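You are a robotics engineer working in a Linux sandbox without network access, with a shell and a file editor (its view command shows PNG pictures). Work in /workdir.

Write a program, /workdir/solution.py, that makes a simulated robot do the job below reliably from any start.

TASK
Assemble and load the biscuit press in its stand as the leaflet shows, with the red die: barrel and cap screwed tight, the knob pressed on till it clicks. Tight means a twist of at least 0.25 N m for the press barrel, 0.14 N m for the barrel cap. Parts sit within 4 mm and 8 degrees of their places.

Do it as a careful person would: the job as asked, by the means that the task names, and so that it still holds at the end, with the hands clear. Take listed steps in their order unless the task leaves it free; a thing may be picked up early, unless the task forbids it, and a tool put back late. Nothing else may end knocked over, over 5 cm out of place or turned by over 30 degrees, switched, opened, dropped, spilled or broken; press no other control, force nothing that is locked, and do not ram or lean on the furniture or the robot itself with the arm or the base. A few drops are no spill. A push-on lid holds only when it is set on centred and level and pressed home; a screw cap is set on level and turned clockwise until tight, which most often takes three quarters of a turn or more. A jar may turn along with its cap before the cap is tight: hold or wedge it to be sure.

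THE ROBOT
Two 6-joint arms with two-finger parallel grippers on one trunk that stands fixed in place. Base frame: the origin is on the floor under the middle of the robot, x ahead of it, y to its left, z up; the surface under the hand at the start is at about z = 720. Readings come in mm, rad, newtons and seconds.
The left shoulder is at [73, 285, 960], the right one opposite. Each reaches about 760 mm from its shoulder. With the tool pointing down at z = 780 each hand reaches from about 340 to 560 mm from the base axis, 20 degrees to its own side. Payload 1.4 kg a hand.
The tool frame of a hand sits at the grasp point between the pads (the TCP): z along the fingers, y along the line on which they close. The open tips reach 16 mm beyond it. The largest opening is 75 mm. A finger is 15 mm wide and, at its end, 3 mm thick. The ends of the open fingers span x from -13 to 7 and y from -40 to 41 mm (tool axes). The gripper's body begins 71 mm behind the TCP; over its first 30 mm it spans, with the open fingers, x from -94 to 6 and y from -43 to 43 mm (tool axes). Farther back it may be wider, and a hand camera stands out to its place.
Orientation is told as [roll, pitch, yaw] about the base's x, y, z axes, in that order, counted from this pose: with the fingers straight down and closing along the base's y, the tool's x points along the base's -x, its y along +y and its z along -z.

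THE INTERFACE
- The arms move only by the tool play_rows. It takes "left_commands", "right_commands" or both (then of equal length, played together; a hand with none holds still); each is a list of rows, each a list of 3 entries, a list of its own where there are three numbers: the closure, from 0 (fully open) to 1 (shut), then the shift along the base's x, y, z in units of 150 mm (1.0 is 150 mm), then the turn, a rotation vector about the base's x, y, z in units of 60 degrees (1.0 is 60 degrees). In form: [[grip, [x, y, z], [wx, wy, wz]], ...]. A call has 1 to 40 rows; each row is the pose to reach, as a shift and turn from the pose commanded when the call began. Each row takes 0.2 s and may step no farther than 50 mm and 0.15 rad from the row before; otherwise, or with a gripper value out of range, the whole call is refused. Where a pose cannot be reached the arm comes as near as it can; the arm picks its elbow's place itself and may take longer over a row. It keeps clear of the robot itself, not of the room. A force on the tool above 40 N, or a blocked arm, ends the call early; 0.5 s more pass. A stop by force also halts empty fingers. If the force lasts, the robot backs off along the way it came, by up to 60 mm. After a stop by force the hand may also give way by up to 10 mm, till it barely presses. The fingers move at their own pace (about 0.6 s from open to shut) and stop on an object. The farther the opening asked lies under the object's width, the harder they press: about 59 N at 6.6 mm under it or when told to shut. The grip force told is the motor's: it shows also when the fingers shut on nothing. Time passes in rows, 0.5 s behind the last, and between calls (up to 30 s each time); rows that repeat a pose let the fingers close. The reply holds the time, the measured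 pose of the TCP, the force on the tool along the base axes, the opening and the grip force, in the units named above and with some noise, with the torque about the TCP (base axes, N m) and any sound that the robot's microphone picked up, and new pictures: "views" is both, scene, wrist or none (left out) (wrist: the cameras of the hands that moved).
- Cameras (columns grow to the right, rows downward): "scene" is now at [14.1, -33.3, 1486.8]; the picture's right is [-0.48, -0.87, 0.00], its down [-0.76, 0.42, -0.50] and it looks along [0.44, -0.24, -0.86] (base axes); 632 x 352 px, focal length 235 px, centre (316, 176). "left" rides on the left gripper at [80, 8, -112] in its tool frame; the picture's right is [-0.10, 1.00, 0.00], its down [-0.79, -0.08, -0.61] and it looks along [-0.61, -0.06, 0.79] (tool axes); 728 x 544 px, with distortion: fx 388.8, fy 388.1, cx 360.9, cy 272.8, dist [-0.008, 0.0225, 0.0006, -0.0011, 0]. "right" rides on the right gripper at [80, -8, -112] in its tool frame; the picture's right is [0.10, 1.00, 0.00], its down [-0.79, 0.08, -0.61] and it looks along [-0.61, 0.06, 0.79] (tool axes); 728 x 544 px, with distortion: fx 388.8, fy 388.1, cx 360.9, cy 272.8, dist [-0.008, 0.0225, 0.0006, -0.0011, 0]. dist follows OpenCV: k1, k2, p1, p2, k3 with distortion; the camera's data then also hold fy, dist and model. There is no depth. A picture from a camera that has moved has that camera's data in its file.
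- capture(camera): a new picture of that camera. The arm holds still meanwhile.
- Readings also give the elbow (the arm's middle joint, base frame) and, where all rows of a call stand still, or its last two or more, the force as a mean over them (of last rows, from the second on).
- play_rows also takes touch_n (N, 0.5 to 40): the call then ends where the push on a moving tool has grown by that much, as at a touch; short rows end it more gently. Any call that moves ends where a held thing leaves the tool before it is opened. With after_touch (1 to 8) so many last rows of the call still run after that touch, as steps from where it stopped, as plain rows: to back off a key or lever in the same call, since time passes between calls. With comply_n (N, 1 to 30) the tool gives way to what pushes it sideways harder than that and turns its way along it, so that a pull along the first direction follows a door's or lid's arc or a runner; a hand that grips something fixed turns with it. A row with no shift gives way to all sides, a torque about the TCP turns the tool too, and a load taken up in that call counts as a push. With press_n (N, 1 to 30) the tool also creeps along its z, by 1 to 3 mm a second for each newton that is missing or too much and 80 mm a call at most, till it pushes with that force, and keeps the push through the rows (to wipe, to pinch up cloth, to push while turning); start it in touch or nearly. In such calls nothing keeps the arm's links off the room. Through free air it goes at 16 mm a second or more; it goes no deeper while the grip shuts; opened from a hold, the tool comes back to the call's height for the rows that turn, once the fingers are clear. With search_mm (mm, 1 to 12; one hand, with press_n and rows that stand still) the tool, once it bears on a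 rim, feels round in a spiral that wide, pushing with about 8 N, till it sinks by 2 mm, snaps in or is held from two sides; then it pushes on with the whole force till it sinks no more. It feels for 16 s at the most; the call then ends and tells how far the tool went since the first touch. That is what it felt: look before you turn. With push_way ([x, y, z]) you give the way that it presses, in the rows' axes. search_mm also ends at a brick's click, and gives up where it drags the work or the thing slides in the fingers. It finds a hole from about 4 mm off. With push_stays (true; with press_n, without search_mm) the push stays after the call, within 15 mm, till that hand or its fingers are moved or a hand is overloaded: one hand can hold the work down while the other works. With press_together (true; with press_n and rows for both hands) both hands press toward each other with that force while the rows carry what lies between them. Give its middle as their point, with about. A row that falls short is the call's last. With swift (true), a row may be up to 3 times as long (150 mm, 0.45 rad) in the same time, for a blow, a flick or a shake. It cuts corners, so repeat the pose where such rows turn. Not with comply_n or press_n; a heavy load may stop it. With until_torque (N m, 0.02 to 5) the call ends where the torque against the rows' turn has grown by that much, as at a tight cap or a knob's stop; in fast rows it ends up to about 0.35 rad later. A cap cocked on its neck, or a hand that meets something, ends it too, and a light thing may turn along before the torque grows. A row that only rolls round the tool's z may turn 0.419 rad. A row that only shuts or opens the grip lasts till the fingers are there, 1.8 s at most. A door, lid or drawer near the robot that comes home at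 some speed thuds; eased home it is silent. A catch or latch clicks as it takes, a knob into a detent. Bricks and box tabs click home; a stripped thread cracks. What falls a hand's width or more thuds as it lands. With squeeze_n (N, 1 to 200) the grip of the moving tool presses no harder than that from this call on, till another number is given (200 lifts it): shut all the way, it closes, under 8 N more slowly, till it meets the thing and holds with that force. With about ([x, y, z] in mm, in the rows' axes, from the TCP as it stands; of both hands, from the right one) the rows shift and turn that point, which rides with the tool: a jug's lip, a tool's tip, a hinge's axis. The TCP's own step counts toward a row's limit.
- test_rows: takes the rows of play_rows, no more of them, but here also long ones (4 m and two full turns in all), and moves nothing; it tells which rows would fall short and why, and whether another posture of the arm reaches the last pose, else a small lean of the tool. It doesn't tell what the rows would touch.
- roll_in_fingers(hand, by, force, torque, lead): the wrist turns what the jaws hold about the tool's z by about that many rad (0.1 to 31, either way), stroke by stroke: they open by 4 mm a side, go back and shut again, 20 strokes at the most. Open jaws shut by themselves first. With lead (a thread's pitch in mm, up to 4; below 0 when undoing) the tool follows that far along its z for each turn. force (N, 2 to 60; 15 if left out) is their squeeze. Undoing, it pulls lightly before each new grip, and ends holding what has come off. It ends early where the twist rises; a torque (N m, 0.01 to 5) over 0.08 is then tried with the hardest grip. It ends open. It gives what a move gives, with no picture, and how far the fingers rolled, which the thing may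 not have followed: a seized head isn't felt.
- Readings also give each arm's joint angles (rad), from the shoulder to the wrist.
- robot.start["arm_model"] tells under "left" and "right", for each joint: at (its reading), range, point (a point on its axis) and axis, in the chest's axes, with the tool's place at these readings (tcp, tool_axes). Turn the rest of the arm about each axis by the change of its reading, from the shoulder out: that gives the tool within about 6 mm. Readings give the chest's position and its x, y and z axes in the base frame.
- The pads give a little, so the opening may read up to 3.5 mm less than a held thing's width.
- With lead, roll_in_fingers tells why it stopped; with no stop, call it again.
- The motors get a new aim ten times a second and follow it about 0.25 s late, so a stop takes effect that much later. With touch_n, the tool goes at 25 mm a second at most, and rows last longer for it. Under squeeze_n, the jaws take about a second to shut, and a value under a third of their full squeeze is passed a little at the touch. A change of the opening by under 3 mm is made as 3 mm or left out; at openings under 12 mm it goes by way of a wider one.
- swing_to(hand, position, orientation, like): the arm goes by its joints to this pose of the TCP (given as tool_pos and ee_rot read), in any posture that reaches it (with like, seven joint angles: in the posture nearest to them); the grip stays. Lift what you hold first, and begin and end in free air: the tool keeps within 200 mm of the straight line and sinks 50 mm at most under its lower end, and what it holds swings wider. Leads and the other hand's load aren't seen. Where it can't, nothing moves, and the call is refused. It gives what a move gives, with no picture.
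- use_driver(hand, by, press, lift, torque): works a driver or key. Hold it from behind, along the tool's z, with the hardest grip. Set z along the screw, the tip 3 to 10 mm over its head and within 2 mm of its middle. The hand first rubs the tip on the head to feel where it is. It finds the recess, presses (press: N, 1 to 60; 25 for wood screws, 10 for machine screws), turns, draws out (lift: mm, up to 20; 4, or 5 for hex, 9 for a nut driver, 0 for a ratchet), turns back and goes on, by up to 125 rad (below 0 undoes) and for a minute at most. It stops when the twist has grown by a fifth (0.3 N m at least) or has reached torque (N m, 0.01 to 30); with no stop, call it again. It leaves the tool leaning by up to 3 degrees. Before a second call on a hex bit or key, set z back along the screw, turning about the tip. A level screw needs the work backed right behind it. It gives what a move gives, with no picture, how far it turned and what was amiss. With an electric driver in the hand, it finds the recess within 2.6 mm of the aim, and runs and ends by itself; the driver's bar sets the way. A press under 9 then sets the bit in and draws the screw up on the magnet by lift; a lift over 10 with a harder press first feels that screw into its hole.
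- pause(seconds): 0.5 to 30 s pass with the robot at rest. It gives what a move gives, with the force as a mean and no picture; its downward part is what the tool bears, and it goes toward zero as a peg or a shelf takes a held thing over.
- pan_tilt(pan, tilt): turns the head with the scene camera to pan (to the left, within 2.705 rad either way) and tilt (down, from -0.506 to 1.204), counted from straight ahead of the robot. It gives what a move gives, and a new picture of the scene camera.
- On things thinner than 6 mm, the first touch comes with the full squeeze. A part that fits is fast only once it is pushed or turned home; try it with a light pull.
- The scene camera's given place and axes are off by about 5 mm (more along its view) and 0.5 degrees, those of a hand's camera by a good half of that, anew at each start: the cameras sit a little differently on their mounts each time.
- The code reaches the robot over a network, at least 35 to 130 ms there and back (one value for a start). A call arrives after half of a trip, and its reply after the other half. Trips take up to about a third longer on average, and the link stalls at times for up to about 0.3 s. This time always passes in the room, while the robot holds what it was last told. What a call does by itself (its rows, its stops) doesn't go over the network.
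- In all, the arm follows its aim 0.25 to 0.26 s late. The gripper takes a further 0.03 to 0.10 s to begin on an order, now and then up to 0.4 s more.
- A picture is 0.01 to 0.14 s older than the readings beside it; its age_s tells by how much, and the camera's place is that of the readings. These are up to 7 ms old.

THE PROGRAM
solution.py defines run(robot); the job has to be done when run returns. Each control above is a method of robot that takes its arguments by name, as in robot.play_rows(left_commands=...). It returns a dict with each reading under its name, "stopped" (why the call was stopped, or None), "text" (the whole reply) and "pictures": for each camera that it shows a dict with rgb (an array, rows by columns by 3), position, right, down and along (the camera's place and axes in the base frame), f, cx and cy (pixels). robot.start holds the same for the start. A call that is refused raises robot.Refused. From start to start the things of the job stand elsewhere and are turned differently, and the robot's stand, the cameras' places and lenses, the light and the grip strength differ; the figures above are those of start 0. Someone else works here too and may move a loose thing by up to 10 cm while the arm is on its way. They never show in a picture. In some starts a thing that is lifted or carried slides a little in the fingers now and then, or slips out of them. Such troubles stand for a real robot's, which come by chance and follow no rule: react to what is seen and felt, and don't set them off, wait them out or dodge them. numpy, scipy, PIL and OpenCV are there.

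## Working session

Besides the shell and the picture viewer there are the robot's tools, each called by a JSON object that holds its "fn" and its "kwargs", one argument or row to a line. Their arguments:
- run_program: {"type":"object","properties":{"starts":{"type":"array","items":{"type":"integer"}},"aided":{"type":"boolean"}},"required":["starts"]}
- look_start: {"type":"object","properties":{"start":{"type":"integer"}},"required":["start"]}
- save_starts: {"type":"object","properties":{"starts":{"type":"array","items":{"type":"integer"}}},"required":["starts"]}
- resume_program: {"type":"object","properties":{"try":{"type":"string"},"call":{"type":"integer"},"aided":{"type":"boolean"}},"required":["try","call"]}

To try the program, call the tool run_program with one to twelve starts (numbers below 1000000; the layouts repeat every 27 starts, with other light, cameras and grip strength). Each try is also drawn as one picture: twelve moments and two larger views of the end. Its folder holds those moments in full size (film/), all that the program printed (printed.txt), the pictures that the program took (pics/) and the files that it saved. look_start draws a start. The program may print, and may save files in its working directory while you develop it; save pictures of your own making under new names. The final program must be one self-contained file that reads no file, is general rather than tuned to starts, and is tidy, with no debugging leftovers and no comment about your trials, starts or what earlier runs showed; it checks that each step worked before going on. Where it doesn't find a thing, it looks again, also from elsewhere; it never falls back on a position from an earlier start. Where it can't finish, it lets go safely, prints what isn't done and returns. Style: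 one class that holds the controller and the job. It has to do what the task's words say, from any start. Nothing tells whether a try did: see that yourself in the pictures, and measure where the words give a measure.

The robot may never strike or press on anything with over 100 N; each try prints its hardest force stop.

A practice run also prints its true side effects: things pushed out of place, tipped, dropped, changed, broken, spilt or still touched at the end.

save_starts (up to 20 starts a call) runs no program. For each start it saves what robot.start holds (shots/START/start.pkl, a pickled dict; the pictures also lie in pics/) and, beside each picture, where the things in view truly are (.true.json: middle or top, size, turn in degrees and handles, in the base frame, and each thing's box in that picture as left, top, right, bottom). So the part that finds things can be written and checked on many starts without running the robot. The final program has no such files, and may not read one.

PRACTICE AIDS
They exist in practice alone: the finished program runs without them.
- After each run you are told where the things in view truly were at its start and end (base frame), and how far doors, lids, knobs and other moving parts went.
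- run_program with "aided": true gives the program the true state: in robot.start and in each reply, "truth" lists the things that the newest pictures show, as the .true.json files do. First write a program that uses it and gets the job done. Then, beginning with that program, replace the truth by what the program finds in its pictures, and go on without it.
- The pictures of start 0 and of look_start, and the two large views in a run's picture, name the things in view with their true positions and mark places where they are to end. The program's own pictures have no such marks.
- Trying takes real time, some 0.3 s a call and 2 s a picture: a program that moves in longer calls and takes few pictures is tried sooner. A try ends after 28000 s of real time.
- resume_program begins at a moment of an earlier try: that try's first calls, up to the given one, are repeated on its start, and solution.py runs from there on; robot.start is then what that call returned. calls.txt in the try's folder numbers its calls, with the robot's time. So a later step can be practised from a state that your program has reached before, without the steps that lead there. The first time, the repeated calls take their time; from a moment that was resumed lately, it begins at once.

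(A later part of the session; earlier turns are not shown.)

```bash
cd /workdir; cat dev/src/7_*.py; sed -n 1,170p dev/src/8_*.py
```

```text
    # ------------------------------------------------------------ planning

    def seat(self, name, height):
        """An upright pose on the axis of a part's base, once that is in the stand, at this height over its foot."""
        frame, base = self.world("stand"), JOB[name].base
        foot = self.world(base) if self.due(name) else self.seat(base, JOB[base].seat)
        frame[:3, 3] = carry(foot, height * Z[None])[0]
        return frame

    def collar(self):
        """An upright pose where the plunger's rod leaves the cap."""
        return self.seat("knob", self.height("cap") + 2 * MODELS["cap"].centre[2] - self.height("plunger"))

    def due(self, name):
        """Whether the base of a part is in the stand."""
        return "stand" in (JOB[name].base, self.parents.get(JOB[name].base))

    def pick_costs(self, hand, name, frame, holds, ignore=()):
        """Cost of each of these grasps of a part at this pose, and of its approach."""
        tools, opening = frame @ holds, open_width(name)
        steep = lean(tools @ FINGERS_DOWN) < 80 * DEG
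        cost = np.full(steep.shape, np.inf)
        cost[steep] = self.strain(hand, tools[steep], opening, 16, ignore)
        fine = np.isfinite(cost)
        cost[fine] += 0.5 * self.strain(hand, tools[fine] @ slide(Z, -BACK_OFF), opening, 16, ignore)
        overhang = norm((carry(tools, PAD[None]) - carry(frame, MODELS[name].centre[None]))[..., 0, :2], axis=-1)
        return cost + 1.5 * lean(tools @ FINGERS_DOWN) + 3 * abs(tools[..., 2, 1]) + overhang / JOB[name].squeeze

    def seat_costs(self, hand, name, holds, brace=None):
        """Cost of fitting a part with these tool poses in its frame, while the other hand is parked or braces."""
        part, cost, beside, width = JOB[name], 0.0, None, open_width(name)
        if brace:
            cost, width = brace.cost, part.width + 2 if name == "knob" else width
            beside = self.aim(other_hand(hand), self.collar() @ brace.hold), min(brace.opening, JOB["plunger"].width)
        for height in (part.release + 8, part.entries[0] + HOVER):
            cost = cost + self.strain(hand, self.seat(name, height) @ holds, width, 16, [name], beside) / 2
        # A camera that sees an opening edge-on cannot tell where along its view it lies.
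        eyes = (holds @ self.frames[hand, "camera"])[..., :3, 3]
        cost = cost + 4 * ramp(eyes[..., 2] / norm(eyes, axis=-1), 0.45, 0)
        heading = np.arctan2(*(self.seat(name, 0)[:3, 3] - shoulder(hand))[1::-1])
        return cost + 0.3 * ((self.seat(name, 0) @ holds)[..., :3, 0] @ spin(Z, heading)[:3, 0] + 1)

    def top_costs(self, hand, name, brace):
        """Cost of each grasp from above of a part that is in the press."""
        return self.seat_costs(hand, name, grasps(name)[:len(TOP_TILTS)], brace) + 1.5 * abs(TOP_TILTS - 0.15)[:, None]

    def finish_costs(self, hand, name):
        """For each grasp: the least cost of fitting the part when it is held so."""
        cost = np.full(grasps(name).shape[:2], np.inf)
        cost[:len(TOP_TILTS)] = np.min([self.top_costs(hand, name, brace) for brace in self.braces(hand, name)], 0)
        if name == "ring":
            return np.minimum(cost, np.roll(cost, len(GRASP_TURNS) // 2, 1))
        return np.broadcast_to(cost.min(1, keepdims=True), cost.shape)

    def free_spots(self, name):
        """Places of the board, in its frame, where a part can be put down between the others."""
        spots = grid(np.arange(-300, 301, 30.0), np.arange(-90, 91, 30.0), [10])
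        points = carry(self.world("board"), spots)
        gaps = np.min([distance(MODELS[other], carry(inv(self.world(other)), points))
                       for other in self.things() if other not in (name, "board")]
                      + [norm(points - place, axis=1) - 50 for place in self.blocked], 0)
        order = np.argsort(norm(points[:, :2] - (370, 0.5 * self.world("stand")[1, 3]), axis=1) - 2 * gaps.clip(0, 80))
        spots, chosen = spots[order][gaps[order] > MODELS[name].size * 0.6 + 22] * (1, 1, 0), []
        while len(spots) and len(chosen) < 14:
            chosen.append(spots[0])
            spots = spots[norm(spots - spots[0], axis=1) > 50]
        return chosen

    def rest_poses(self, name):
        """World poses at which a part can be put down: upright, then on its side if it is not upright now."""
        shape, spots = MODELS[name], self.free_spots(name)
        yaws = (0, 60, 120) if name == "ring" else (0,)
        poses = [pose(spot, Z * yaw * DEG) for spot, yaw in product(spots, yaws)]
        for spot, yaw in product(spots[:5], range(0, 360, 45)) if self.world(name)[2, 2] < 0.5 else ():
            turn = spin(Z, yaw * DEG) @ spin(Y, -shape.side * DEG) @ pose(-shape.centre)
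            poses.append(pose(spot - carry(turn, shape.skin)[:, 2].min() * Z) @ turn)
        return [self.world("board") @ frame for frame in poses if not precarious(name, frame)]

    def routes(self, name, finish):
        """Ways to go on with a part in hand, as (places to put it down, costs per hand and grasp)."""
        ways = [([], finish)]
        if self.due(name):
            yield ways[0]
        for spot in self.rest_poses(name):
            there = {hand: self.pick_costs(hand, name, spot, grasps(name), [name]) for hand in SIDE}
            upright = spot[2, 2] > 0.9
            onward = min((there[hand] + costs[hand]).min() for hand in SIDE for _, costs in ways[:1 if upright else None])
            if upright and name != "ring":
                there = {hand: cost.min(1, keepdims=True) for hand, cost in there.items()}
            way = [spot], {hand: cost + onward + RELAY_COST * (1 if upright else 1.6) for hand, cost in there.items()}
            ways += [way] * int(upright)
            yield way

    def usual_plans(self, name, frames):
        """Plans with the usual grasps of a part at one of these poses, until no better one can follow."""
        finish = {hand: self.finish_costs(hand, name) for hand in SIDE}
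        picks = [(hand, frame, self.pick_costs(hand, name, frame, grasps(name))) for hand in SIDE for frame in frames]
        floor = min(cost.min() for *_, cost in picks) + min(cost.min() for cost in finish.values()) + RELAY_COST
        for spots, onward in self.routes(name, finish):
            plans = [cheapest(hand, frame, grasps(name), cost + onward[hand], spots) for hand, frame, cost in picks]
            yield from plans
            if min(plan.cost for plan in plans) <= floor:
                return

    def makeshift_plans(self, name, frames):
        """Plans that fetch a part nearer with a grasp that is a little off the usual ones."""
        usual, spots = grasps(name).reshape(-1, 4, 4), self.rest_poses(name)
        for hand, frame, _ in product(SIDE, frames, range(30)):
            offsets = CHANCE.uniform(-1, 1, (5000, 6))
            holds = CHANCE.choice(usual, len(offsets)) @ pose(PAD) @ nudge(offsets * LEEWAY) @ pose(-PAD)
            cost = self.pick_costs(hand, name, frame, holds) + (offsets**2).sum(1) + 2 * RELAY_COST
            yield cheapest(hand, frame, holds, cost, spots)

    def plan(self, name):
        """Choose the hand and the grasp, and where to put the part down if no grasp serves at once."""
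        frames = [self.world(name)] + [self.world(name) @ pose(2 * MODELS[name].centre, np.pi * X)] * (name in DROPPED)
        if name != "ring":
            frames = [frame @ spin(Z, np.arctan2(frame[2, 1], frame[2, 0])) for frame in frames]
        for self.slack in (0.0, 4.0):
            best = min(self.usual_plans(name, frames), key=lambda plan: plan.cost, default=Record(cost=np.inf))
            if np.isfinite(best.cost):
                break
        if best.cost > AWKWARD:
            best = min(best, *self.makeshift_plans(name, frames), key=lambda plan: plan.cost)
        return best

    def plan_stroke(self, name):
        """The hand, and its poses in the frame of a screwed part, for the best clockwise stroke."""
        holds = spin(Z, -STROKE_STEP * np.arange(72)) @ grasps(name)[:len(TOP_TILTS), :1]
        options = []
        for hand in SIDE:
            cost = sum(self.strain(hand, self.seat(name, height) @ holds, open_width(name), 16, [name]) / 2
                       for height in (JOB[name].seat, JOB[name].rest + 10))
            gain = 4.5 - cost - 2.5 * abs(TOP_TILTS - 0.15)[:, None]
            totals = np.cumsum([np.roll(gain, -i, 1) for i in range(40)], 0)
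            count, row, first = np.unravel_index(totals.argmax(), totals.shape)
            options.append((totals.max(), hand, np.roll(holds[row], -first, 0)[:count + 1]))
        _, hand, stroke = max(options, key=lambda option: option[0])
        if len(stroke) < 4:
            raise RuntimeError(f"there is no room to turn the {name}")
        return hand, stroke

    def plan_shift(self, name):
        """The hand and the grasp that slide the plunger by this part, and the other hand's brace."""
        options = [(self.top_costs(hand, name, brace), hand, brace) for hand in SIDE for brace in self.braces(hand, name)]
        cost, hand, brace = min(options, key=lambda option: option[0].min())
        if not np.isfinite(cost.min()):
            raise RuntimeError("the plunger is out of reach")
        return hand, grasps(name)[np.unravel_index(cost.argmin(), cost.shape)], brace

    def plan_push(self, wanted):
        """The hand, the way and the pose just before the stand's base that push it about in the wanted direction."""
        headings, tilts, rolls = grid(GRASP_TURNS, np.array([10, 15, 20, 30]) * DEG, GRASP_TURNS).T
        leaning = spin(Z, headings) @ spin(Y, -tilts) @ spin(Z, rolls) @ FINGERS_DOWN @ pose(-TIP)
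        stand, options = self.world("stand"), []
        for axis, hand in product(stand[:3, :2].T, SIDE):
            way = axis * np.sign(axis @ wanted) + wanted
            way /= norm(way)
            edge = 1 / (abs(way @ stand[:3, :2]) / STAND_HALF).max()
            tools = pose(stand[:3, 3] + 8 * Z - (edge + RUN_UP) * way) @ leaning[leaning[:, :3, 2] @ way > 0.1]
            stages = (slide(Z, BACK_OFF), []), (pose(), ["stand"]), (slide(way, LONGEST_PUSH), ["stand", *JOB])
            cost = sum(self.strain(hand, shift @ tools, 0, 16, ignore) for shift, ignore in stages)
            cost += 3 * abs(tools[:, 2, 0]) - 2 * tools[:, :3, 2] @ way - 20 * way @ wanted
            options.append((cost.min(), hand, way, tools[cost.argmin()]))
        cost, *plan = min(options, key=lambda option: option[0])
        if not np.isfinite(cost):
            raise RuntimeError("the stand cannot be moved")
        return plan

    def braces(self, hand, name):
        """The other hand's best ways to lie on the cap from the side, for the steps that need it.

        Its shut fingertips hold the press down while the plunger is raised; for the knob it pinches the rod.
        """
        if name not in ("plunger", "knob") or self.parents.get("cap") != "stand" or self.clicked:
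            return [None]
        short, opening, force = (0, open_width("plunger"), 1.5) if name == "knob" else (22, 0, 6.0)
        tilted, other = spin(Y, -BRACE_TILTS) @ FINGERS_DOWN @ pose(-BRACE_PAD), other_hand(hand)
        drops = -carry(tilted, np.insert(TIP_CORNERS + PAD[::2], 1, 0, 1))[..., 2].min(1)
        holds = (spin(Z, GRASP_TURNS) @ (pose(np.outer(drops, Z) - short * X) @ tilted)[:, None]).reshape(-1, 4, 4)
        tools = self.collar() @ holds
        cost = sum(self.strain(other, tools @ slide(Z, -back), opening, 16, JOB) for back in (0, BACK_OFF))
        cost += 0.4 * abs(backward(other, tools)[:, 4]) + 8 * (lean(holds) - np.pi / 2)
        # A hand that presses hard is aimed well below the knob and back toward its own shoulder.
        outward = (self.collar()[:3, 3] - shoulder(hand))[:2]
        cost += 3 * ramp(tools[:, :2, 2] @ outward / norm(outward), 0.2, 0.8)
        return [Record(cost=cost[i], hold=holds[i], opening=opening, force=force) for i in np.argsort(cost)[:8]]

    # ------------------------------------------------------------ handling

    def confirm(self, view, name, doubt):
        """Whether the newest picture shows a thing where it is believed to be, or within this further doubt."""
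        if name in view.seen and not shows(view, name):
            self.loosen(name, doubt)
            if not self.measure(view, name) or not shows(view, name):
                self.loosen(name, -doubt)
        return shows(view, name)

    def inspect(self, hand, name):
        """Take a picture and measure how a part lies in the fingers."""
        self.loosen(name, grip_doubt(self.frames[name], 1.0, 2.0))
        view = self.look(hand)
        self.confirm(view, name, grip_doubt(self.frames[name], 5, 12))
        return view

    def pick(self, name, plan):
        """Take a part as planned; False if it turns out to be elsewhere or is missed."""
        hand, part = plan.hand, JOB[name]
        grasp = inv(self.world(name)) @ plan.frame @ plan.grasp
        self.park(other_hand(hand))
        self.opening[hand] = open_width(name)
        planned = self.world(name) @ grasp
        self.travel(hand, planned @ slide(Z, -BACK_OFF))
        for back in (22, 0):
            view = self.look(hand)
            if not shows(view, name):
                self.tried.append(planned)
                self.disbelieve(name)
                return False
            goal = self.world(name) @ grasp
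            if self.mistaken(view, name) or pose_gap(planned, goal) > 14:
                self.lift(hand, HOVER)
                return False
            self.tried += [goal] * (back > 0)
            self.glide(hand, goal @ slide(Z, -back), 12, touch_n=15)
        self.look(hand)
        goal = self.world(name) @ grasp
        self.settle(hand, goal, PAD, 1.2, 3)
        if not self.clasp(hand, name, part.squeeze):
            self.let_go(hand, name)
            return False
        self.take(hand, name, inv(self.world(hand)) @ goal @ inv(plan.grasp))
        return True

    def clasp(self, hand, name, squeeze):
        """Shut the fingers; tells whether they have met something as wide as the part."""
        self.grip(hand, 0, squeeze_n=squeeze)
        width = self.note(self.robot.pause(seconds=0.5))[hand + "_gripper_width"]
        return JOB[name].width - 8 < width < JOB[name].width + 6

    def take(self, hand, name, frame):
        """Note a part as gripped at this pose in the tool, and lift it clear."""
        height = HOVER if self.parents[name] == "board" else JOB[name].entries[0] + 10 - self.height(name)
        axis = frame[:3, 2] * (1, 0, 1) / norm(frame[::2, 2])
        frame = pose(PAD) @ pose(turn=np.cross(frame[:3, 2], axis)) @ pose(-PAD) @ frame
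        frame[1, 3] = 0
        self.origin, self.setbacks = self.world(hand) @ frame, 0
        self.believe(name, frame, grip_doubt(frame, 1.2, 2.0), hand)
        self.lift(hand, height)
        self.inspect(hand, name)

    def release(self, hand, name):
        """Stop pushing and open the fingers."""
        self.droop[hand] = np.zeros(6)
        self.glide(hand, self.world(hand))
        self.grip(hand, open_width(name))

    def let_go(self, hand, name, parent="board"):
        """Leave a part where it is and draw the hand away."""
        if self.held(hand):
            self.attach(name, parent, spread(1.5, 1.5))
        self.release(hand, name)
        self.lift(hand, BACK_OFF)

    def choose_spot(self, hand, name, wanted):
        """Where to put a held part down: at one of the wanted poses, else at a free one, else where it lay."""
        turns = spin(Z, np.arange(-4, 5) * 3 * DEG if name == "ring" else np.arange(72) * 5 * DEG)
        for spots in filter(None, (wanted, self.rest_poses(name), [self.origin])):
            options = np.vstack([spot @ turns for spot in spots])
            tools = options @ inv(self.frames[name])
            cost = sum(self.strain(hand, slide(Z, height) @ tools, open_width(name), 16, [name]) for height in (4, 25))
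            if np.isfinite(cost.min()):
                return options[cost.argmin()]
        raise RuntimeError(f"there is no room to put the {name} down")

    def set_down(self, hand, name, wanted=()):
        """Put a held part down; it stays in the hand if something is in the way."""
        spot = self.choose_spot(hand, name, wanted)
        self.travel(hand, slide(Z, 20) @ spot @ inv(self.frames[name]))
        self.inspect(hand, name)
        self.settle(hand, slide(Z, 5) @ spot @ inv(self.frames[name]), self.frames[name][:3, 3], 1.5, 3)
        self.glide(hand, slide(Z, -3) @ spot @ inv(self.frames[name]), 3)
        centre, place = carry(np.array([self.world(name), spot]), MODELS[name].centre[None])[:, 0]
        if centre[2] > place[2] + 5.5:
            self.blocked.append(place)
            self.lift(hand, BACK_OFF)
            raise InterruptedError(f"the {name} did not come to rest")
        self.let_go(hand, name)
        self.loosen(name, self.resting_doubt(name, self.frames[name], 2, 3))
        self.look(hand)

    def fetch(self, name):
        """Take a part, and put it down again if the plan says so; one that seems out of reach is sought anew."""
        plan = self.plan(name)
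        if np.isfinite(plan.cost):
            if self.pick(name, plan) and plan.spots:
                self.set_down(plan.hand, name, plan.spots)
        elif self.doubted(name, self.frames[name]):
            raise RuntimeError(f"the {name} is out of reach")
        else:
            self.disbelieve(name)

    # ------------------------------------------------------------ fitting

    def height(self, name):
        """Height of a part's foot over the foot of its base."""
        return self.world(name)[2, 3] - self.world(JOB[name].base)[2, 3]

    def aligned(self, name, height, turn):
        """The tool pose that holds a part upright over its base."""
        return self.seat(name, height) @ spin(Z, turn) @ inv(self.frames[name])

    def in_place(self, name):
        """Whether a part lies centred, level and deep enough in the press."""
        if self.parents[name] != "stand" or name == "knob" and not self.clicked:
            return False
        height = self.height(name)
        centre = carry(inv(self.seat(name, height)) @ self.world(name), MODELS[name].centre[None])[0]
        return name == "dough" or (norm(centre[:2]) < 3.5 and lean(self.world(name)) < 6 * DEG
                                   and height < JOB[name].rest + 3)

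    def expect_stand(self, view):
        """A picture that should show the stand must show it or something in it, else the stand is lost."""
        self.confirm(view, "stand", spread((3, 3, 0), (0, 0, 3)))
        fits = [fit for name, fit in view.seen.items() if "stand" in (name, self.parents.get(name))]
        if fits and not any(fit.good for fit in fits):
            self.lost.add("stand")
            raise InterruptedError("the stand has moved")

    def enter(self, hand, name, turn, entry):
        """Centre a part just over an opening and let it in, lifting it again while it meets the rim."""
        depth, trim = min(5, entry - self.release_height(name) + 1), np.zeros(3)
        for count, offset in enumerate(PECKS):
            self.settle(hand, pose(offset) @ self.aligned(name, entry + 4, turn), self.frames[name][:3, 3], 0.6)
            goal = pose(offset + trim) @ self.aligned(name, entry - depth, turn)
            self.glide(hand, goal, 2)
            if name in ("plunger", "knob"):
                self.bear(hand, goal, 3.0)
            trim -= 0.6 * ((self.world(name) - self.seat(name, 0))[:3, 3] - offset) * (1, 1, 0)
            if count % 2 and JOB[name].base in ("stand", "ring"):       # higher up, it would tip the press
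                self.rub(hand, name, goal, entry - 0.45 * depth)
            if self.height(name) < entry - 0.45 * depth:
                return True
            self.glide(hand, self.aligned(name, entry + 4, turn), 3)
            self.inspect(hand, name)
        return False

    def rub(self, hand, name, goal, height):
        """Take a part that rests on a rim round a tool pose, turning it to and fro, till it sinks below a height."""
        turns = np.outer(np.sin(np.arange(24) * np.pi / 3), Z) * DEG
        circle = np.pad(np.c_[rings((1, 0), count=24), turns], ((1, 1), (0, 0)))
        for radius in RUBS:
            if self.height(name) >= height:
                self.steer(hand, goal @ self.frames[name] @ nudge(radius * circle) @ inv(self.frames[name]))

    def release_height(self, name):
        """How deep a held part is lowered; one that is left to drop goes as deep as the fingertips allow."""
        part = JOB[name]
```

```bash
cd /workdir; sed -n 171,500p dev/src/8_*.py; cat dev/src/9_*.py
```

```text
        if name not in DROPPED:
            return part.release
        tips = np.insert(TIP_CORNERS + PAD[::2], 1, 0, 1)
        return part.release + part.tip - carry(inv(self.frames[name]), tips)[:, 2].min()

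    def insert(self, hand, name):
        """Put a held part into the press; False if it has to be put down and taken anew."""
        part = JOB[name]
        turns = np.array([0, np.pi]) if name == "ring" else GRASP_TURNS
        holds = spin(Z, turns) @ inv(self.frames[name])
        brace, cost = min(((brace, self.seat_costs(hand, name, holds, brace)) for brace in self.braces(hand, name)),
                          key=lambda pair: pair[1].min())
        if not np.isfinite(cost.min()) or self.setbacks > 1:
            return False
        if brace:
            self.brace(other_hand(hand), brace)
            if not self.clasp(self.bracing, "plunger", 60):
                return False
        turn = turns[cost.argmin()]
        self.travel(hand, self.aligned(name, part.entries[0] + HOVER, turn))
        above = self.inspect(hand, name)
        self.expect_stand(above)
        self.settle(hand, self.aligned(name, part.entries[0] + 7, turn), self.frames[name][:3, 3], 1.0, 2)
        fitted = ((shows(self.inspect(hand, name), name) or shows(above, name))
                  and all(self.enter(hand, name, turn, entry) for entry in part.entries)
                  and self.send_home(hand, name, self.aligned(name, self.release_height(name), turn)))
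        if not fitted:
            self.glide(hand, self.aligned(name, part.entries[0] + HOVER, turn))
            return False
        self.let_go(hand, name, "stand")
        self.check_seat(hand, name, part.rest, turn)
        return True

    def send_home(self, hand, name, goal):
        """Lower a part that has entered to where it is let go; False if the knob does not click."""
        if name == "knob":
            return self.click_on(hand)
        if name == "plunger":
            self.shove(hand, goal)
        else:
            self.glide(hand, goal, 3)
        if name == "ring":
            self.rub(hand, name, goal, JOB[name].rest + 4)
        return True

    def shove(self, hand, goal):
        """Move the tool up or down to a pose against the plunger's friction."""
        way = np.sign((self.world(hand) - goal)[2, 3])
        self.glide(hand, goal, 3)
        for force in np.arange(1.5, 11, 1.5):
            if way * (self.world(hand) - goal)[2, 3] > 1.3:
                self.bear(hand, goal, way * force)

    def click_on(self, hand):
        """Press the knob ever harder until it clicks, then lower the plunger with it; False if it does not."""
        self.sounds.clear()
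        with suppress(InterruptedError):
            for force in np.arange(4, 38, 2.5):
                if self.sounds or not self.bear(hand, None, force):
                    break
        self.clicked = any(word in str(self.sounds) for word in ("click", "snap"))
        self.bear(hand)
        if self.clicked:
            self.believe("knob", self.frames["plunger"] @ slide(Z, JOB["knob"].seat), spread(0.5, 0.5), "stand")
            self.unbrace()
            self.slide_plunger(hand)
        else:
            self.tried += [self.world(hand), self.world(self.bracing)]
        return self.clicked

    def brace(self, hand, brace):
        """Lay the fingers on the cap from the side."""
        self.park(other_hand(hand))
        self.opening[hand] = brace.opening
        self.travel(hand, slide(Z, 10) @ self.collar() @ brace.hold @ slide(Z, -BACK_OFF))
        self.bracing = hand
        for back in (35, 0):
            self.loosen("plunger", spread(0.3, 0.3))
            self.expect_stand(self.look(hand))
            goal = slide(Z, 8) @ self.collar() @ brace.hold @ slide(Z, -back)
            self.glide(hand, goal, 10)
            self.settle(hand, goal, BRACE_PAD, 1.5, 2)
        self.look(hand)
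        self.settle(hand, slide(Z, 4) @ self.collar() @ brace.hold, BRACE_PAD, 0.7)
        self.bear(hand, self.collar() @ brace.hold, brace.force)

    def unbrace(self):
        """Take away the hand that lies on the cap, if one does."""
        hand, self.bracing = self.bracing, None
        if hand:
            self.release(hand, "knob")
            self.glide(hand, slide(Z, 8) @ self.world(hand) @ slide(Z, -BACK_OFF))
            self.park(hand)

    def plunger_offset(self):
        """How far the plunger has to rise: clear of the dough for the knob, and back once that is on."""
        self.clicked &= self.parents["knob"] == "stand"
        if self.clicked:
            self.believe("plunger", self.frames["knob"] @ slide(Z, -JOB["knob"].seat), spread(0.3, 0.3), "stand")
        return (JOB["plunger"].seat if self.clicked else RAISED) - self.height("plunger")

    def slide_plunger(self, hand):
        """Move the gripped plunger by its offset."""
        start = self.world(hand)
        self.shove(hand, slide(Z, self.plunger_offset()) @ start)
        self.frames["plunger"] = slide(Z, (self.world(hand) - start)[2, 3]) @ self.frames["plunger"]

    def shift_plunger(self):
        """Take the plunger by its rod, or by the knob, and slide it to where it has to be."""
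        name = "knob" if self.clicked else "plunger"
        hand, hold, brace = self.plan_shift(name)
        if brace:
            self.brace(other_hand(hand), brace)
        self.hover(hand, name, hold)
        self.expect_stand(self.look(hand))
        if self.reach_down(hand, name, hold, 40):
            self.slide_plunger(hand)
        self.let_go(hand, name)
        self.unbrace()
        self.check_seat(hand, name, JOB[name].seat if self.clicked else self.height(name))

    def check_seat(self, hand, name, height, turn=0.0):
        """Look for a part that has been let go in the press; it counts as lost unless it shows there."""
        self.loosen("stand", spread((0.5, 0.5, 0), (0, 0, 0.5)))
        for roll in (None, 0.6, -0.6):
            expected = inv(self.world("stand")) @ self.seat(name, height) @ spin(Z, turn)
            self.believe(name, expected, spread((0.6, 0.6, 5 if name == "plunger" else 1.5), (0.5, 0.5, 1)), "stand")
            view = self.look(hand) if roll is None else self.look_at(hand, self.world(name)[:3, 3], 260, roll)
            if view and (self.loaded(view) if name == "dough" else self.confirm(view, name, spread((1.5, 1.5, 6), 6))):
                return True
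        self.lost.add(name)
        return False

    def loaded(self, view):
        """Whether the mouth of the barrel shows the colour of the dough."""
        mouth = carry(self.relative(view.camera, "barrel")[0], rings((6, 100), (13, 100)))
        return sample(view.tints["yellow"] * view.free, project(view, mouth)[None]).mean() > 100

    def hover(self, hand, name, hold):
        """Bring an open hand over a part in the press."""
        self.park(other_hand(hand))
        self.opening[hand] = open_width(name)
        self.travel(hand, self.seat(name, self.height(name) + HOVER) @ hold)

    def reach_down(self, hand, name, hold, squeeze):
        """Grip a part that is in the press."""
        goal = self.seat(name, self.height(name)) @ hold
        self.glide(hand, goal, 6)
        self.settle(hand, goal, PAD, 0.8, 3)
        return self.clasp(hand, name, squeeze)

    def screw(self, name):
        """Turn a part down its thread, stroke by stroke; True once it is tight at the bottom."""
        part, (hand, stroke) = JOB[name], self.plan_stroke(name)
        # The motors measure a twist well only while the wrist is not bent sideways.
        straight = stroke[abs(self.aim(hand, self.seat(name, part.seat) @ stroke[:-3])[:, 4]).argmin()]
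        self.hover(hand, name, stroke[0])
        snug = False
        for _ in range(int(8 * 2 * np.pi / STROKE_STEP / len(stroke))):
            self.expect_stand(self.look(hand))
            axis, hold = self.seat(name, self.height(name)), straight if snug else stroke[0]
            if not self.reach_down(hand, name, hold, 60 if snug else 9):
                break
            stopped = self.tighten(hand, name) if snug else self.wind(hand, axis, stroke)
            turned = bearing(inv(axis) @ self.world(hand) @ inv(hold))
            self.frames[name] = self.frames[name] @ slide(Z, -PITCH * turned / (2 * np.pi))
            self.loosen(name, spread((0.1, 0.1, 0.5), 0.1))
            self.loosen("stand", spread((0.5, 0.5, 0), (0, 0, 1)))
            self.release(hand, name)
            if snug and stopped:
                self.lift(hand, BACK_OFF)
                self.check_seat(hand, name, self.height(name))
                return self.in_place(name) and self.height(name) < (part.rest + part.seat) / 2
            snug = not snug and (stopped or self.height(name) < part.seat + 0.5)
            back = bearing(inv(axis) @ self.world(hand) @ inv(stroke[0])) - snug * bearing(straight @ inv(stroke[0]))
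            turns = spin(Z, np.linspace(-back, 0, 12))
            self.follow(hand, self.aim(hand, axis @ turns @ (straight if snug else stroke[0])), 0.8)
        self.let_go(hand, name)
        return False

    def wind(self, hand, axis, stroke):
        """Take a lightly gripped part through one stroke; True if it resists on the way."""
        angles = np.arange(2 * len(stroke) - 1) * STROKE_STEP / 2
        sink = np.minimum(3, angles / DEG) + PITCH * angles / (2 * np.pi)
        tools = axis @ slide(Z, -sink) @ spin(Z, -angles) @ stroke[0]
        return bool(self.steer(hand, tools, until_torque=0.2)["stopped"])

    def tighten(self, hand, name):
        """Twist a part ever harder while pressing the stand down; True once it stands a surely tight twist."""
        start, wanted = self.world(hand), TIGHT[name] + TWIST_MARGIN
        torque, turned, twists = wanted, 0.0, [0.0]
        for _ in range(14):
            if not self.bear(hand, None, 12.0, torque):
                self.bear(hand, None, 4.0, torque)
            twists.append(self.reply[hand + "_moment"][2])
            before, turned = turned, bearing(self.world(hand) @ inv(start))
            if turned - before < 0.6 * DEG and np.mean(twists[-2:]) > wanted:
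                return True
            if turned > 15 * DEG:
                break
            torque = min(torque + np.clip(wanted + 0.08 - twists[-1], 0, 0.15), 2.5 * wanted)
        return False

    def push_stand(self, target):
        """Push the stand at its base toward a place; the board slides along. True once it is there."""
        self.refresh("stand")
        shift = (target - self.world("stand")[:3, 3]) * (1, 1, 0)
        if norm(shift) < 25:
            return True
        hand, way, tool = self.plan_push(shift / norm(shift))
        grasp = inv(self.world("stand")) @ tool
        self.park(other_hand(hand))
        self.opening[hand] = 0
        self.travel(hand, slide(Z, BACK_OFF) @ tool)
        self.expect_stand(self.look(hand))
        tool = self.world("stand") @ grasp
        self.glide(hand, tool, 8, touch_n=15)
        self.settle(hand, tool, TIP, 1.5, 2)
        self.lost.add("stand")
        pushed = max(self.plough(hand, tool, way, RUN_UP + min(shift @ way, LONGEST_PUSH)) - RUN_UP - 4, 0)
        self.glide(hand, slide(way, pushed - RUN_UP) @ tool, 6)
        self.lift(hand, BACK_OFF)
        self.lost.discard("stand")
        self.frames["board"] = slide(way, pushed) @ self.frames["board"]
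        self.loosen("board", spread((6, 6, 0), (0, 0, 2.5)))
        self.loosen("stand", spread((2, 2, 0), (0, 0, 2)))
        self.opening[hand] = 75
        for roll in (0.6, -0.6):
            if view := self.look_at(hand, self.world("stand")[:3, 3], 330, roll):
                self.expect_stand(view)
        return False

    def bring_stand_near(self):
        """Push the stand toward the farther shoulder unless both hands reach it; True if they do."""
        place = self.world("stand")[:3, 3]
        gap = max(((shoulder(hand) - place) * (1, 1, 0) for hand in SIDE), key=norm)
        if norm(gap) < BRACE_REACH:
            return True
        self.home = self.home or Record(stand=place, board=self.world("board"))
        return self.push_stand(place + gap * (1 - (BRACE_REACH - 35) / norm(gap)))

    # ------------------------------------------------------------ the job

    def recover(self, trouble):
        """After a stop: free the hands, and count what has left the fingers as lost."""
        self.note(self.robot.pause(seconds=1.5))
        self.unbrace()
        for hand in list(self.adrift):
            load = self.held(hand)
            if load and ("left the tool" in trouble or self.reply[hand + "_gripper_width"] < JOB[load].width - 8):
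                self.attach(load, "board", spread(1, 1))
                self.lost.add(load)
            if not self.held(hand):
                self.grip(hand, max(self.opening[hand], min(75, self.reply[hand + "_gripper_width"] + 25)))
            self.lift(hand, BACK_OFF)

    def secure(self, name):
        """Stand a part up that any jolt could set rolling off the board; True once it is safe."""
        self.refresh("stand", name)
        if self.parents[name] in SIDE:
            self.set_down(self.parents[name], name)
        elif precarious(name, self.frames[name]):
            self.fetch(name)
        else:
            return True
        return False

    def advance(self, name):
        """Take the next step that brings a part to its place; True once it is there and fast."""
        self.refresh("stand", JOB[name].base, name)
        hand = self.parents[name]
        if name == "knob" and hand == "board" and not self.bring_stand_near():
            return False
        if hand in SIDE:
            fitted = self.insert(hand, name)
            self.unbrace()
            if not fitted:
                self.set_down(hand, name)
                self.lost |= {"plunger"} if name == "knob" else set()
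        elif name == "knob" and abs(self.plunger_offset()) > 3:
            self.shift_plunger()
        elif self.in_place(name):
            return name not in TIGHT or self.screw(name)
        else:
            self.fetch(name)
        return False

    def persist(self, step, *args):
        """Repeat a step until it reports success, recovering from stops on the way."""
        trouble = None
        for _ in range(ATTEMPTS):
            try:
                if trouble:
                    self.recover(trouble)
                trouble = None
                if step(*args):
                    return
            except InterruptedError as stop:
                trouble = str(stop)
        raise RuntimeError(trouble or "it failed at every attempt")

    def withdraw(self):
        """Put down what the hands still hold and take them away."""
        for hand in SIDE:
            if load := self.held(hand):
                self.set_down(hand, load)
            self.park(hand)
        return True

    def run(self):
        to_do = list(JOB)
        try:
            self.persist(self.survey)
            self.persist(self.secure, "barrel")
            while to_do:
                self.persist(self.advance, to_do[0])
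                to_do.pop(0)
            if self.home:
                self.persist(self.push_stand, self.home.stand)
        except (RuntimeError, self.robot.Refused) as trouble:
            undone = f"fitting the {', '.join(to_do)}" if to_do else "putting the stand back"
            print(f"Not done: {undone} ({trouble}).")
        try:
            self.persist(self.withdraw)
        except (RuntimeError, self.robot.Refused) as trouble:
            print(f"The hands could not be taken clear ({trouble}).")

def run(robot):
    BiscuitPress(robot).run()
```

```bash
cd /workdir
for s in 76 63 60; do echo == $s; grep -E "STOP|rub|enter.*False|recover|locate|set_down|click_on|tighten.*False|Trace" runs/033_start$s/out.txt | cut -c1-170 | head -60; done; cat dev/lg.sh; cat dev/harness.py
```

```text
== 76
#77 t180 locate barrel
#106 t250 set_down right barrel ([254.9 205.5 730. ]<0)
#215 t537 tighten left barrel -> False 26.2s
#464 t1114 set_down right knob ([381.6  78.4 730. ]<0,[339.3 121.  730. ]<0,[297.1 163.7 730. ]<0,[360.8 184.6 730. ]<0)
#464 t1114 set_down right knob
== 63
   #55 rub ring x3 30.0 -> 30.7 (25.8) st[284 -99 744 y-75 t0] ri[284 -103 770 y105 t2]
   #66 rub ring x3 29.1 -> 29.9 (25.8) st[284 -99 744 y-75 t0] ri[284 -103 770 y105 t3]
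   #79 rub ring x3 29.3 -> 30.1 (25.8) st[284 -99 744 y-75 t0] ri[286 -102 770 y105 t1]
   #92 rub ring x1 29.4 -> 23.1 (25.8) st[284 -99 744 y-75 t0] ri[283 -99 762 y105 t1]
#125 t306 locate barrel
#141 t340 set_down left barrel ([405.7  84.7 756.8]<90)
#251 t616 tighten left barrel -> False 26.0s
#454 t1061 recover the stand has moved
#459 t1074 locate stand
== 60
   #51 rub ring x2 27.4 -> 24.4 (25.8) st[637 -131 744 y-167 t0] ri[637 -131 766 y13 t1]
   #55 rub ring x3 22.9 -> 23.6 (20.0) st[637 -131 744 y-167 t0] ri[638 -130 765 y13 t2]
#73 t206 set_down left die ([408.2 -97.3 730. ]<0,[ 403.5 -157.1  730. ]<0,[ 465.6 -131.9  730. ]<0,[ 460.9 -191.7  730. ]<0)
#83 t228 locate barrel
#100 t292 set_down right die ([408.5 -64.7 730. ]<0,[ 404.4 -124.5  730. ]<0,[466.3 -98.7 730. ]<0,[ 462.2 -158.5  730. ]<0)
#109 t313 locate cap
#125 t364 set_down right die ([408.9 -64.1 730. ]<0,[ 405.1 -124.   730. ]<0,[466.9 -97.9 730. ]<0,[ 463.  -157.8  730. ]<0)
#338 t848 locate green die
#373 t920 locate plunger
#391 t957 locate yellow die
#396 t979 locate cap
#403 t998 locate plunger
#422 t1034 locate green die
#427 t1055 locate yellow die
#431 t1064 locate knob
#438 t1080 locate plunger
#457 t1118 locate green die
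#462 t1142 locate yellow die
#497 t1213 locate cap
#502 t1223 locate green die
#507 t1238 locate yellow die
#514 t1257 locate cap
#519 t1269 locate green die
#524 t1285 locate yellow die
#531 t1304 locate cap
#566 t1374 locate knob
#676 t1654 tighten right cap -> False 43.3s
#722 t1723 locate green die
#728 t1737 locate yellow die
#844 t1955 click_on right -> True 69.2s
#!/bin/bash
# lg.sh run start [from-pattern] [to-pattern]
f=$(ls -d /workdir/runs/$(printf %03d $1)_start$2/out.txt | tail -1)
awk -v a="${3:-advance ring}" -v b="${4:-^end }" '$0~a{f=1} f&&$0~b{exit} f' $f | grep -v '^  File\|^    [a-z].*[(=]\|^ *[~^]' | grep -v "${X:-touch_n.*| $\|settle}" | sed -E 's/ (green|yellow|board):[0-9.]+\/[0-9]+//g; s/; the commanded pose is now the measured one//; s/stopped in row/STOP row/' | cut -c1-${W:-260}
# ======================= dev harness =======================
import pickle, time, copy, traceback, os
np.set_printoptions(precision=2, suppress=True, linewidth=220)
LOGF = open('out.txt', 'w', buffering=1)
def log(*a): print(*a, file=LOGF)
def slim(r): return {**r, "pictures": {c: {a: x for a, x in p.items() if a != "rgb"} for c, p in (r.get("pictures") or {}).items()}}
class Tap:
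    def __init__(s, r): s.r = r; s.start = r.start; s.Refused = r.Refused; s.calls = [('start', {}, r.start)]; s.n = 0
    def __getattr__(s, name):
        def f(**k):
            t = time.time(); r = getattr(s.r, name)(**k); s.n += 1; s.calls.append((name, k, slim(r)))
            o = {a: b for a, b in k.items() if not a.endswith('_commands') and a != 'views'}
            h = next((a[:-9] for a in k if a.endswith('_commands')), None)
            if h and name != 'test_rows' and (set(o) - {'touch_n'} or r.get('stopped')):
                extra = [l for l in r['text'].split('\n') if not l.startswith(('t:', 'left_', 'right_', 'chest', 'head pan', 'left joints', 'right joints', 'truth', 'views', 'picture'))]
                log('   #%d' % s.n, h, len(k[h + '_commands']), o, 'F', r[h + '_wrist_force'], 'M', r[h + '_moment'], 'w', r[h + '_gripper_width'], r[h + '_finger_force'], '|', ' '.join(extra)[:400])
            else:
                for l in r.get('text', '').split('\n'):
                    if 'sound' in l or 'heard' in l: log('   #%d' % s.n, l[:200])
            return r
        return f
def state(b): return copy.deepcopy({k: v for k, v in b.__dict__.items() if k not in ('robot', 'reply')})
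SNAPS = []
def brief(a):
    if isinstance(a, np.ndarray): return '%s<%.0f' % (a[:3, 3].round(1), lean(a) / DEG) if a.shape == (4, 4) else str(a.round(1)) if a.size < 7 else 'arr'
    if isinstance(a, (list, tuple)): return '(' + ','.join(brief(x) for x in a[:4]) + ')' if not (a and isinstance(a[0], Record)) else '%d views' % len(a)
    if isinstance(a, Record): return 'R{' + ' '.join('%s=%s' % (k, brief(v)) for k, v in a.__dict__.items() if k in ('hand', 'cost', 'tilt', 'spots', 'support')) + '}'
    return '%.2f' % a if isinstance(a, float) else str(a)
def trace(name, result=False):
    f = getattr(BiscuitPress, name, None)
    if f is None: return
    def g(b, *a, **k):
        if not result: log('#%d t%.0f %s' % (b.robot.n, b.reply['t'], name), *map(brief, a)); SNAPS.append((name, b.robot.n, a, state(b))) if name in CHECKPOINTS else None
        t = time.time(); r = f(b, *a, **k)
        if result: log('#%d t%.0f %s' % (b.robot.n, b.reply['t'], name), *map(brief, a), '->', brief(r), '%.1fs' % (time.time() - t))
        return r
    setattr(BiscuitPress, name, g)
CHECKPOINTS = ('advance', 'survey', 'secure')
_study = BiscuitPress.study
def study(b, hand, picture, fingers=False):
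    pre = state(b); SNAPS.append(('study', b.robot.n, (hand, fingers), pre))
    v = _study(b, hand, picture, fingers); SNAPS.append(('studied', b.robot.n, (hand, v.eye), state(b)))
    log('   #%d look %s' % (b.robot.n, hand), ' '.join('%s%s:%.2f/%.0f' % ('' if x.good else '!', k.replace(' die', ''), x.support, x.surprise) for k, x in v.seen.items()))
    return v
BiscuitPress.study = study
for n_ in 'survey secure advance push_stand pick insert screw set_down recover locate withdraw check_seat shift_plunger'.split(): trace(n_)
for n_ in 'find plan enter tighten wind brace click_on plough plan_shift'.split(): trace(n_, True)
def miss(b, name):
    e = (b.world(name) @ pose(MODELS[name].centre) - b.seat(name, MODELS[name].centre[2]))[:3, 3]
    return 'xy %s h %.1f lean %.1f' % (e[:2].round(1), b.height(name), lean(b.world(name)) / DEG)
_in_place = BiscuitPress.in_place
def in_place(b, name):
    r = _in_place(b, name)
    if b.parents[name] == 'stand': log('   in_place', name, r, miss(b, name), tru(b.reply, *b.watch))
    return r
BiscuitPress.in_place = in_place
TN = {'stand': 'press stand', 'ring': 'winged nose ring', 'die': 'flower die', 'barrel': 'press barrel', 'dough': 'dough log', 'plunger': 'plunger', 'cap': 'barrel cap', 'knob': 'plunger knob'}
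def tru(r, *names):
    T = {x['name']: x for x in r.get('truth', [])}
    return ' '.join('%s[%.0f %.0f %.0f y%.0f t%.0f]' % (n[:2], *T[TN[n]]['centre'], T[TN[n]]['yaw'], T[TN[n]]['tilt']) for n in names if TN[n] in T)
BiscuitPress.watch = ('stand',)
_advance = BiscuitPress.advance
def advance(b, name):
    BiscuitPress.watch = ('stand', name) + ('plunger',) * (name == 'knob'); return _advance(b, name)
BiscuitPress.advance = advance
_bear = BiscuitPress.bear
def bear(b, hand, goal=None, force=0.0, torque=0.0):
    w0 = b.world(hand); ok = _bear(b, hand, goal, force, torque); r = b.reply; w = b.world(hand); goal = w0 if goal is None else goal
    log('      #%d bear %.1f %.2f' % (b.robot.n, force, torque), 'F', r[hand + '_wrist_force'], 'M', r[hand + '_moment'], 'off', (w - goal)[:3, 3].round(1), (twist(w @ inv(goal))[3:] / DEG).round(1), 'z %.1f' % w[2, 3], 'dyaw %.2f' % (twist(w @ inv(w0))[5] / DEG), r.get('heard') or '', tru(r, *b.watch), '' if ok else 'REFUSED')
    return ok
BiscuitPress.bear = bear
_send = BiscuitPress.send
def send(b, hand, tools, **k):
    try: return _send(b, hand, tools, **k)
    except InterruptedError as e:
        log('   #%d STOP' % b.robot.n, e, '|', ' < '.join(f.name for f in traceback.extract_stack()[-2::-1] if f.name not in ('g', 'f', '<module>'))[:120]); raise
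BiscuitPress.send = send
def finish(b):
    try:
        for n in b.things(): log('end', n, b.parents[n], brief(b.world(n) @ pose(MODELS[n].centre)), brief(b.frames[n]))
    except Exception: pass
    calls = [(n, k, {**r, 'pictures': {c: {a: x for a, x in p.items() if a != 'rgb'} for c, p in (r.get('pictures') or {}).items()}}) for n, k, r in b.robot.calls]
    pickle.dump((calls, SNAPS), open('log.pkl', 'wb'))
def job(b, until=None):
    names = list(JOB)
    if not hasattr(b, 'first'): b.persist(b.survey)
    for name in names[names.index(getattr(b, 'first', 'ring')):names.index(until) if until else None]: b.persist(b.advance, name)
def body(b):
    if hasattr(b, 'first'): job(b); b.home is None or b.persist(b.push_stand, b.home.stand); b.persist(b.withdraw)
    else: b.run()
def run(robot):
    tap = Tap(robot)
    if 'RESUME' in globals():
        import base64, zlib
        tap.start, tap.n, a, st = pickle.loads(zlib.decompress(base64.b64decode(RESUME)))
        b = BiscuitPress(tap); b.__dict__.update(st); b.reply = robot.start; b.first = a[0]
        tap.calls = [('start', {}, tap.start)] + [('skip', {}, {})] * (tap.n - 1) + [('resume', {}, {**robot.start, 'pictures': {}})]
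    else:
        for h in SIDE: tap.start.setdefault('pictures', {}).setdefault(h, dict(position=[0, 0, 0], right=[1, 0, 0], down=[0, 1, 0], along=[0, 0, 1]))
        b = BiscuitPress(tap)
    try: body(b)
    except Exception: log(traceback.format_exc()); print(traceback.format_exc()[-600:])
    finally: finish(b)
_rub = BiscuitPress.rub
def rub(b, hand, name, goal, height):
    h0, n0 = b.height(name), b.robot.n; _rub(b, hand, name, goal, height)
    if b.robot.n > n0: log('   #%d rub %s x%d %.1f -> %.1f (%.1f)' % (b.robot.n, name, b.robot.n - n0, h0, b.height(name), height), tru(b.reply, *b.watch))
BiscuitPress.rub = rub
_plough = BiscuitPress.plough
def plough(b, hand, tool, way, length):
    _s = b.send
    def s(h, tools, **k):
        r = _s(h, tools, **k); g = carry(b.world(h), TIP[None])[0] - carry(tool, TIP[None])[0]
        log('      #%d plough %.1f side %.1f up %.1f' % (b.robot.n, g @ way, g @ np.cross(Z, way), g[2]), 'F', r[h + '_wrist_force'], 'lead', (b.command[h] - b.reading(h))[:3, 3].round(), tru(r, 'stand', 'cap'))
        return r
    b.send = s
    try: return _plough(b, hand, tool, way, length)
    finally: del b.send
BiscuitPress.plough = plough
```

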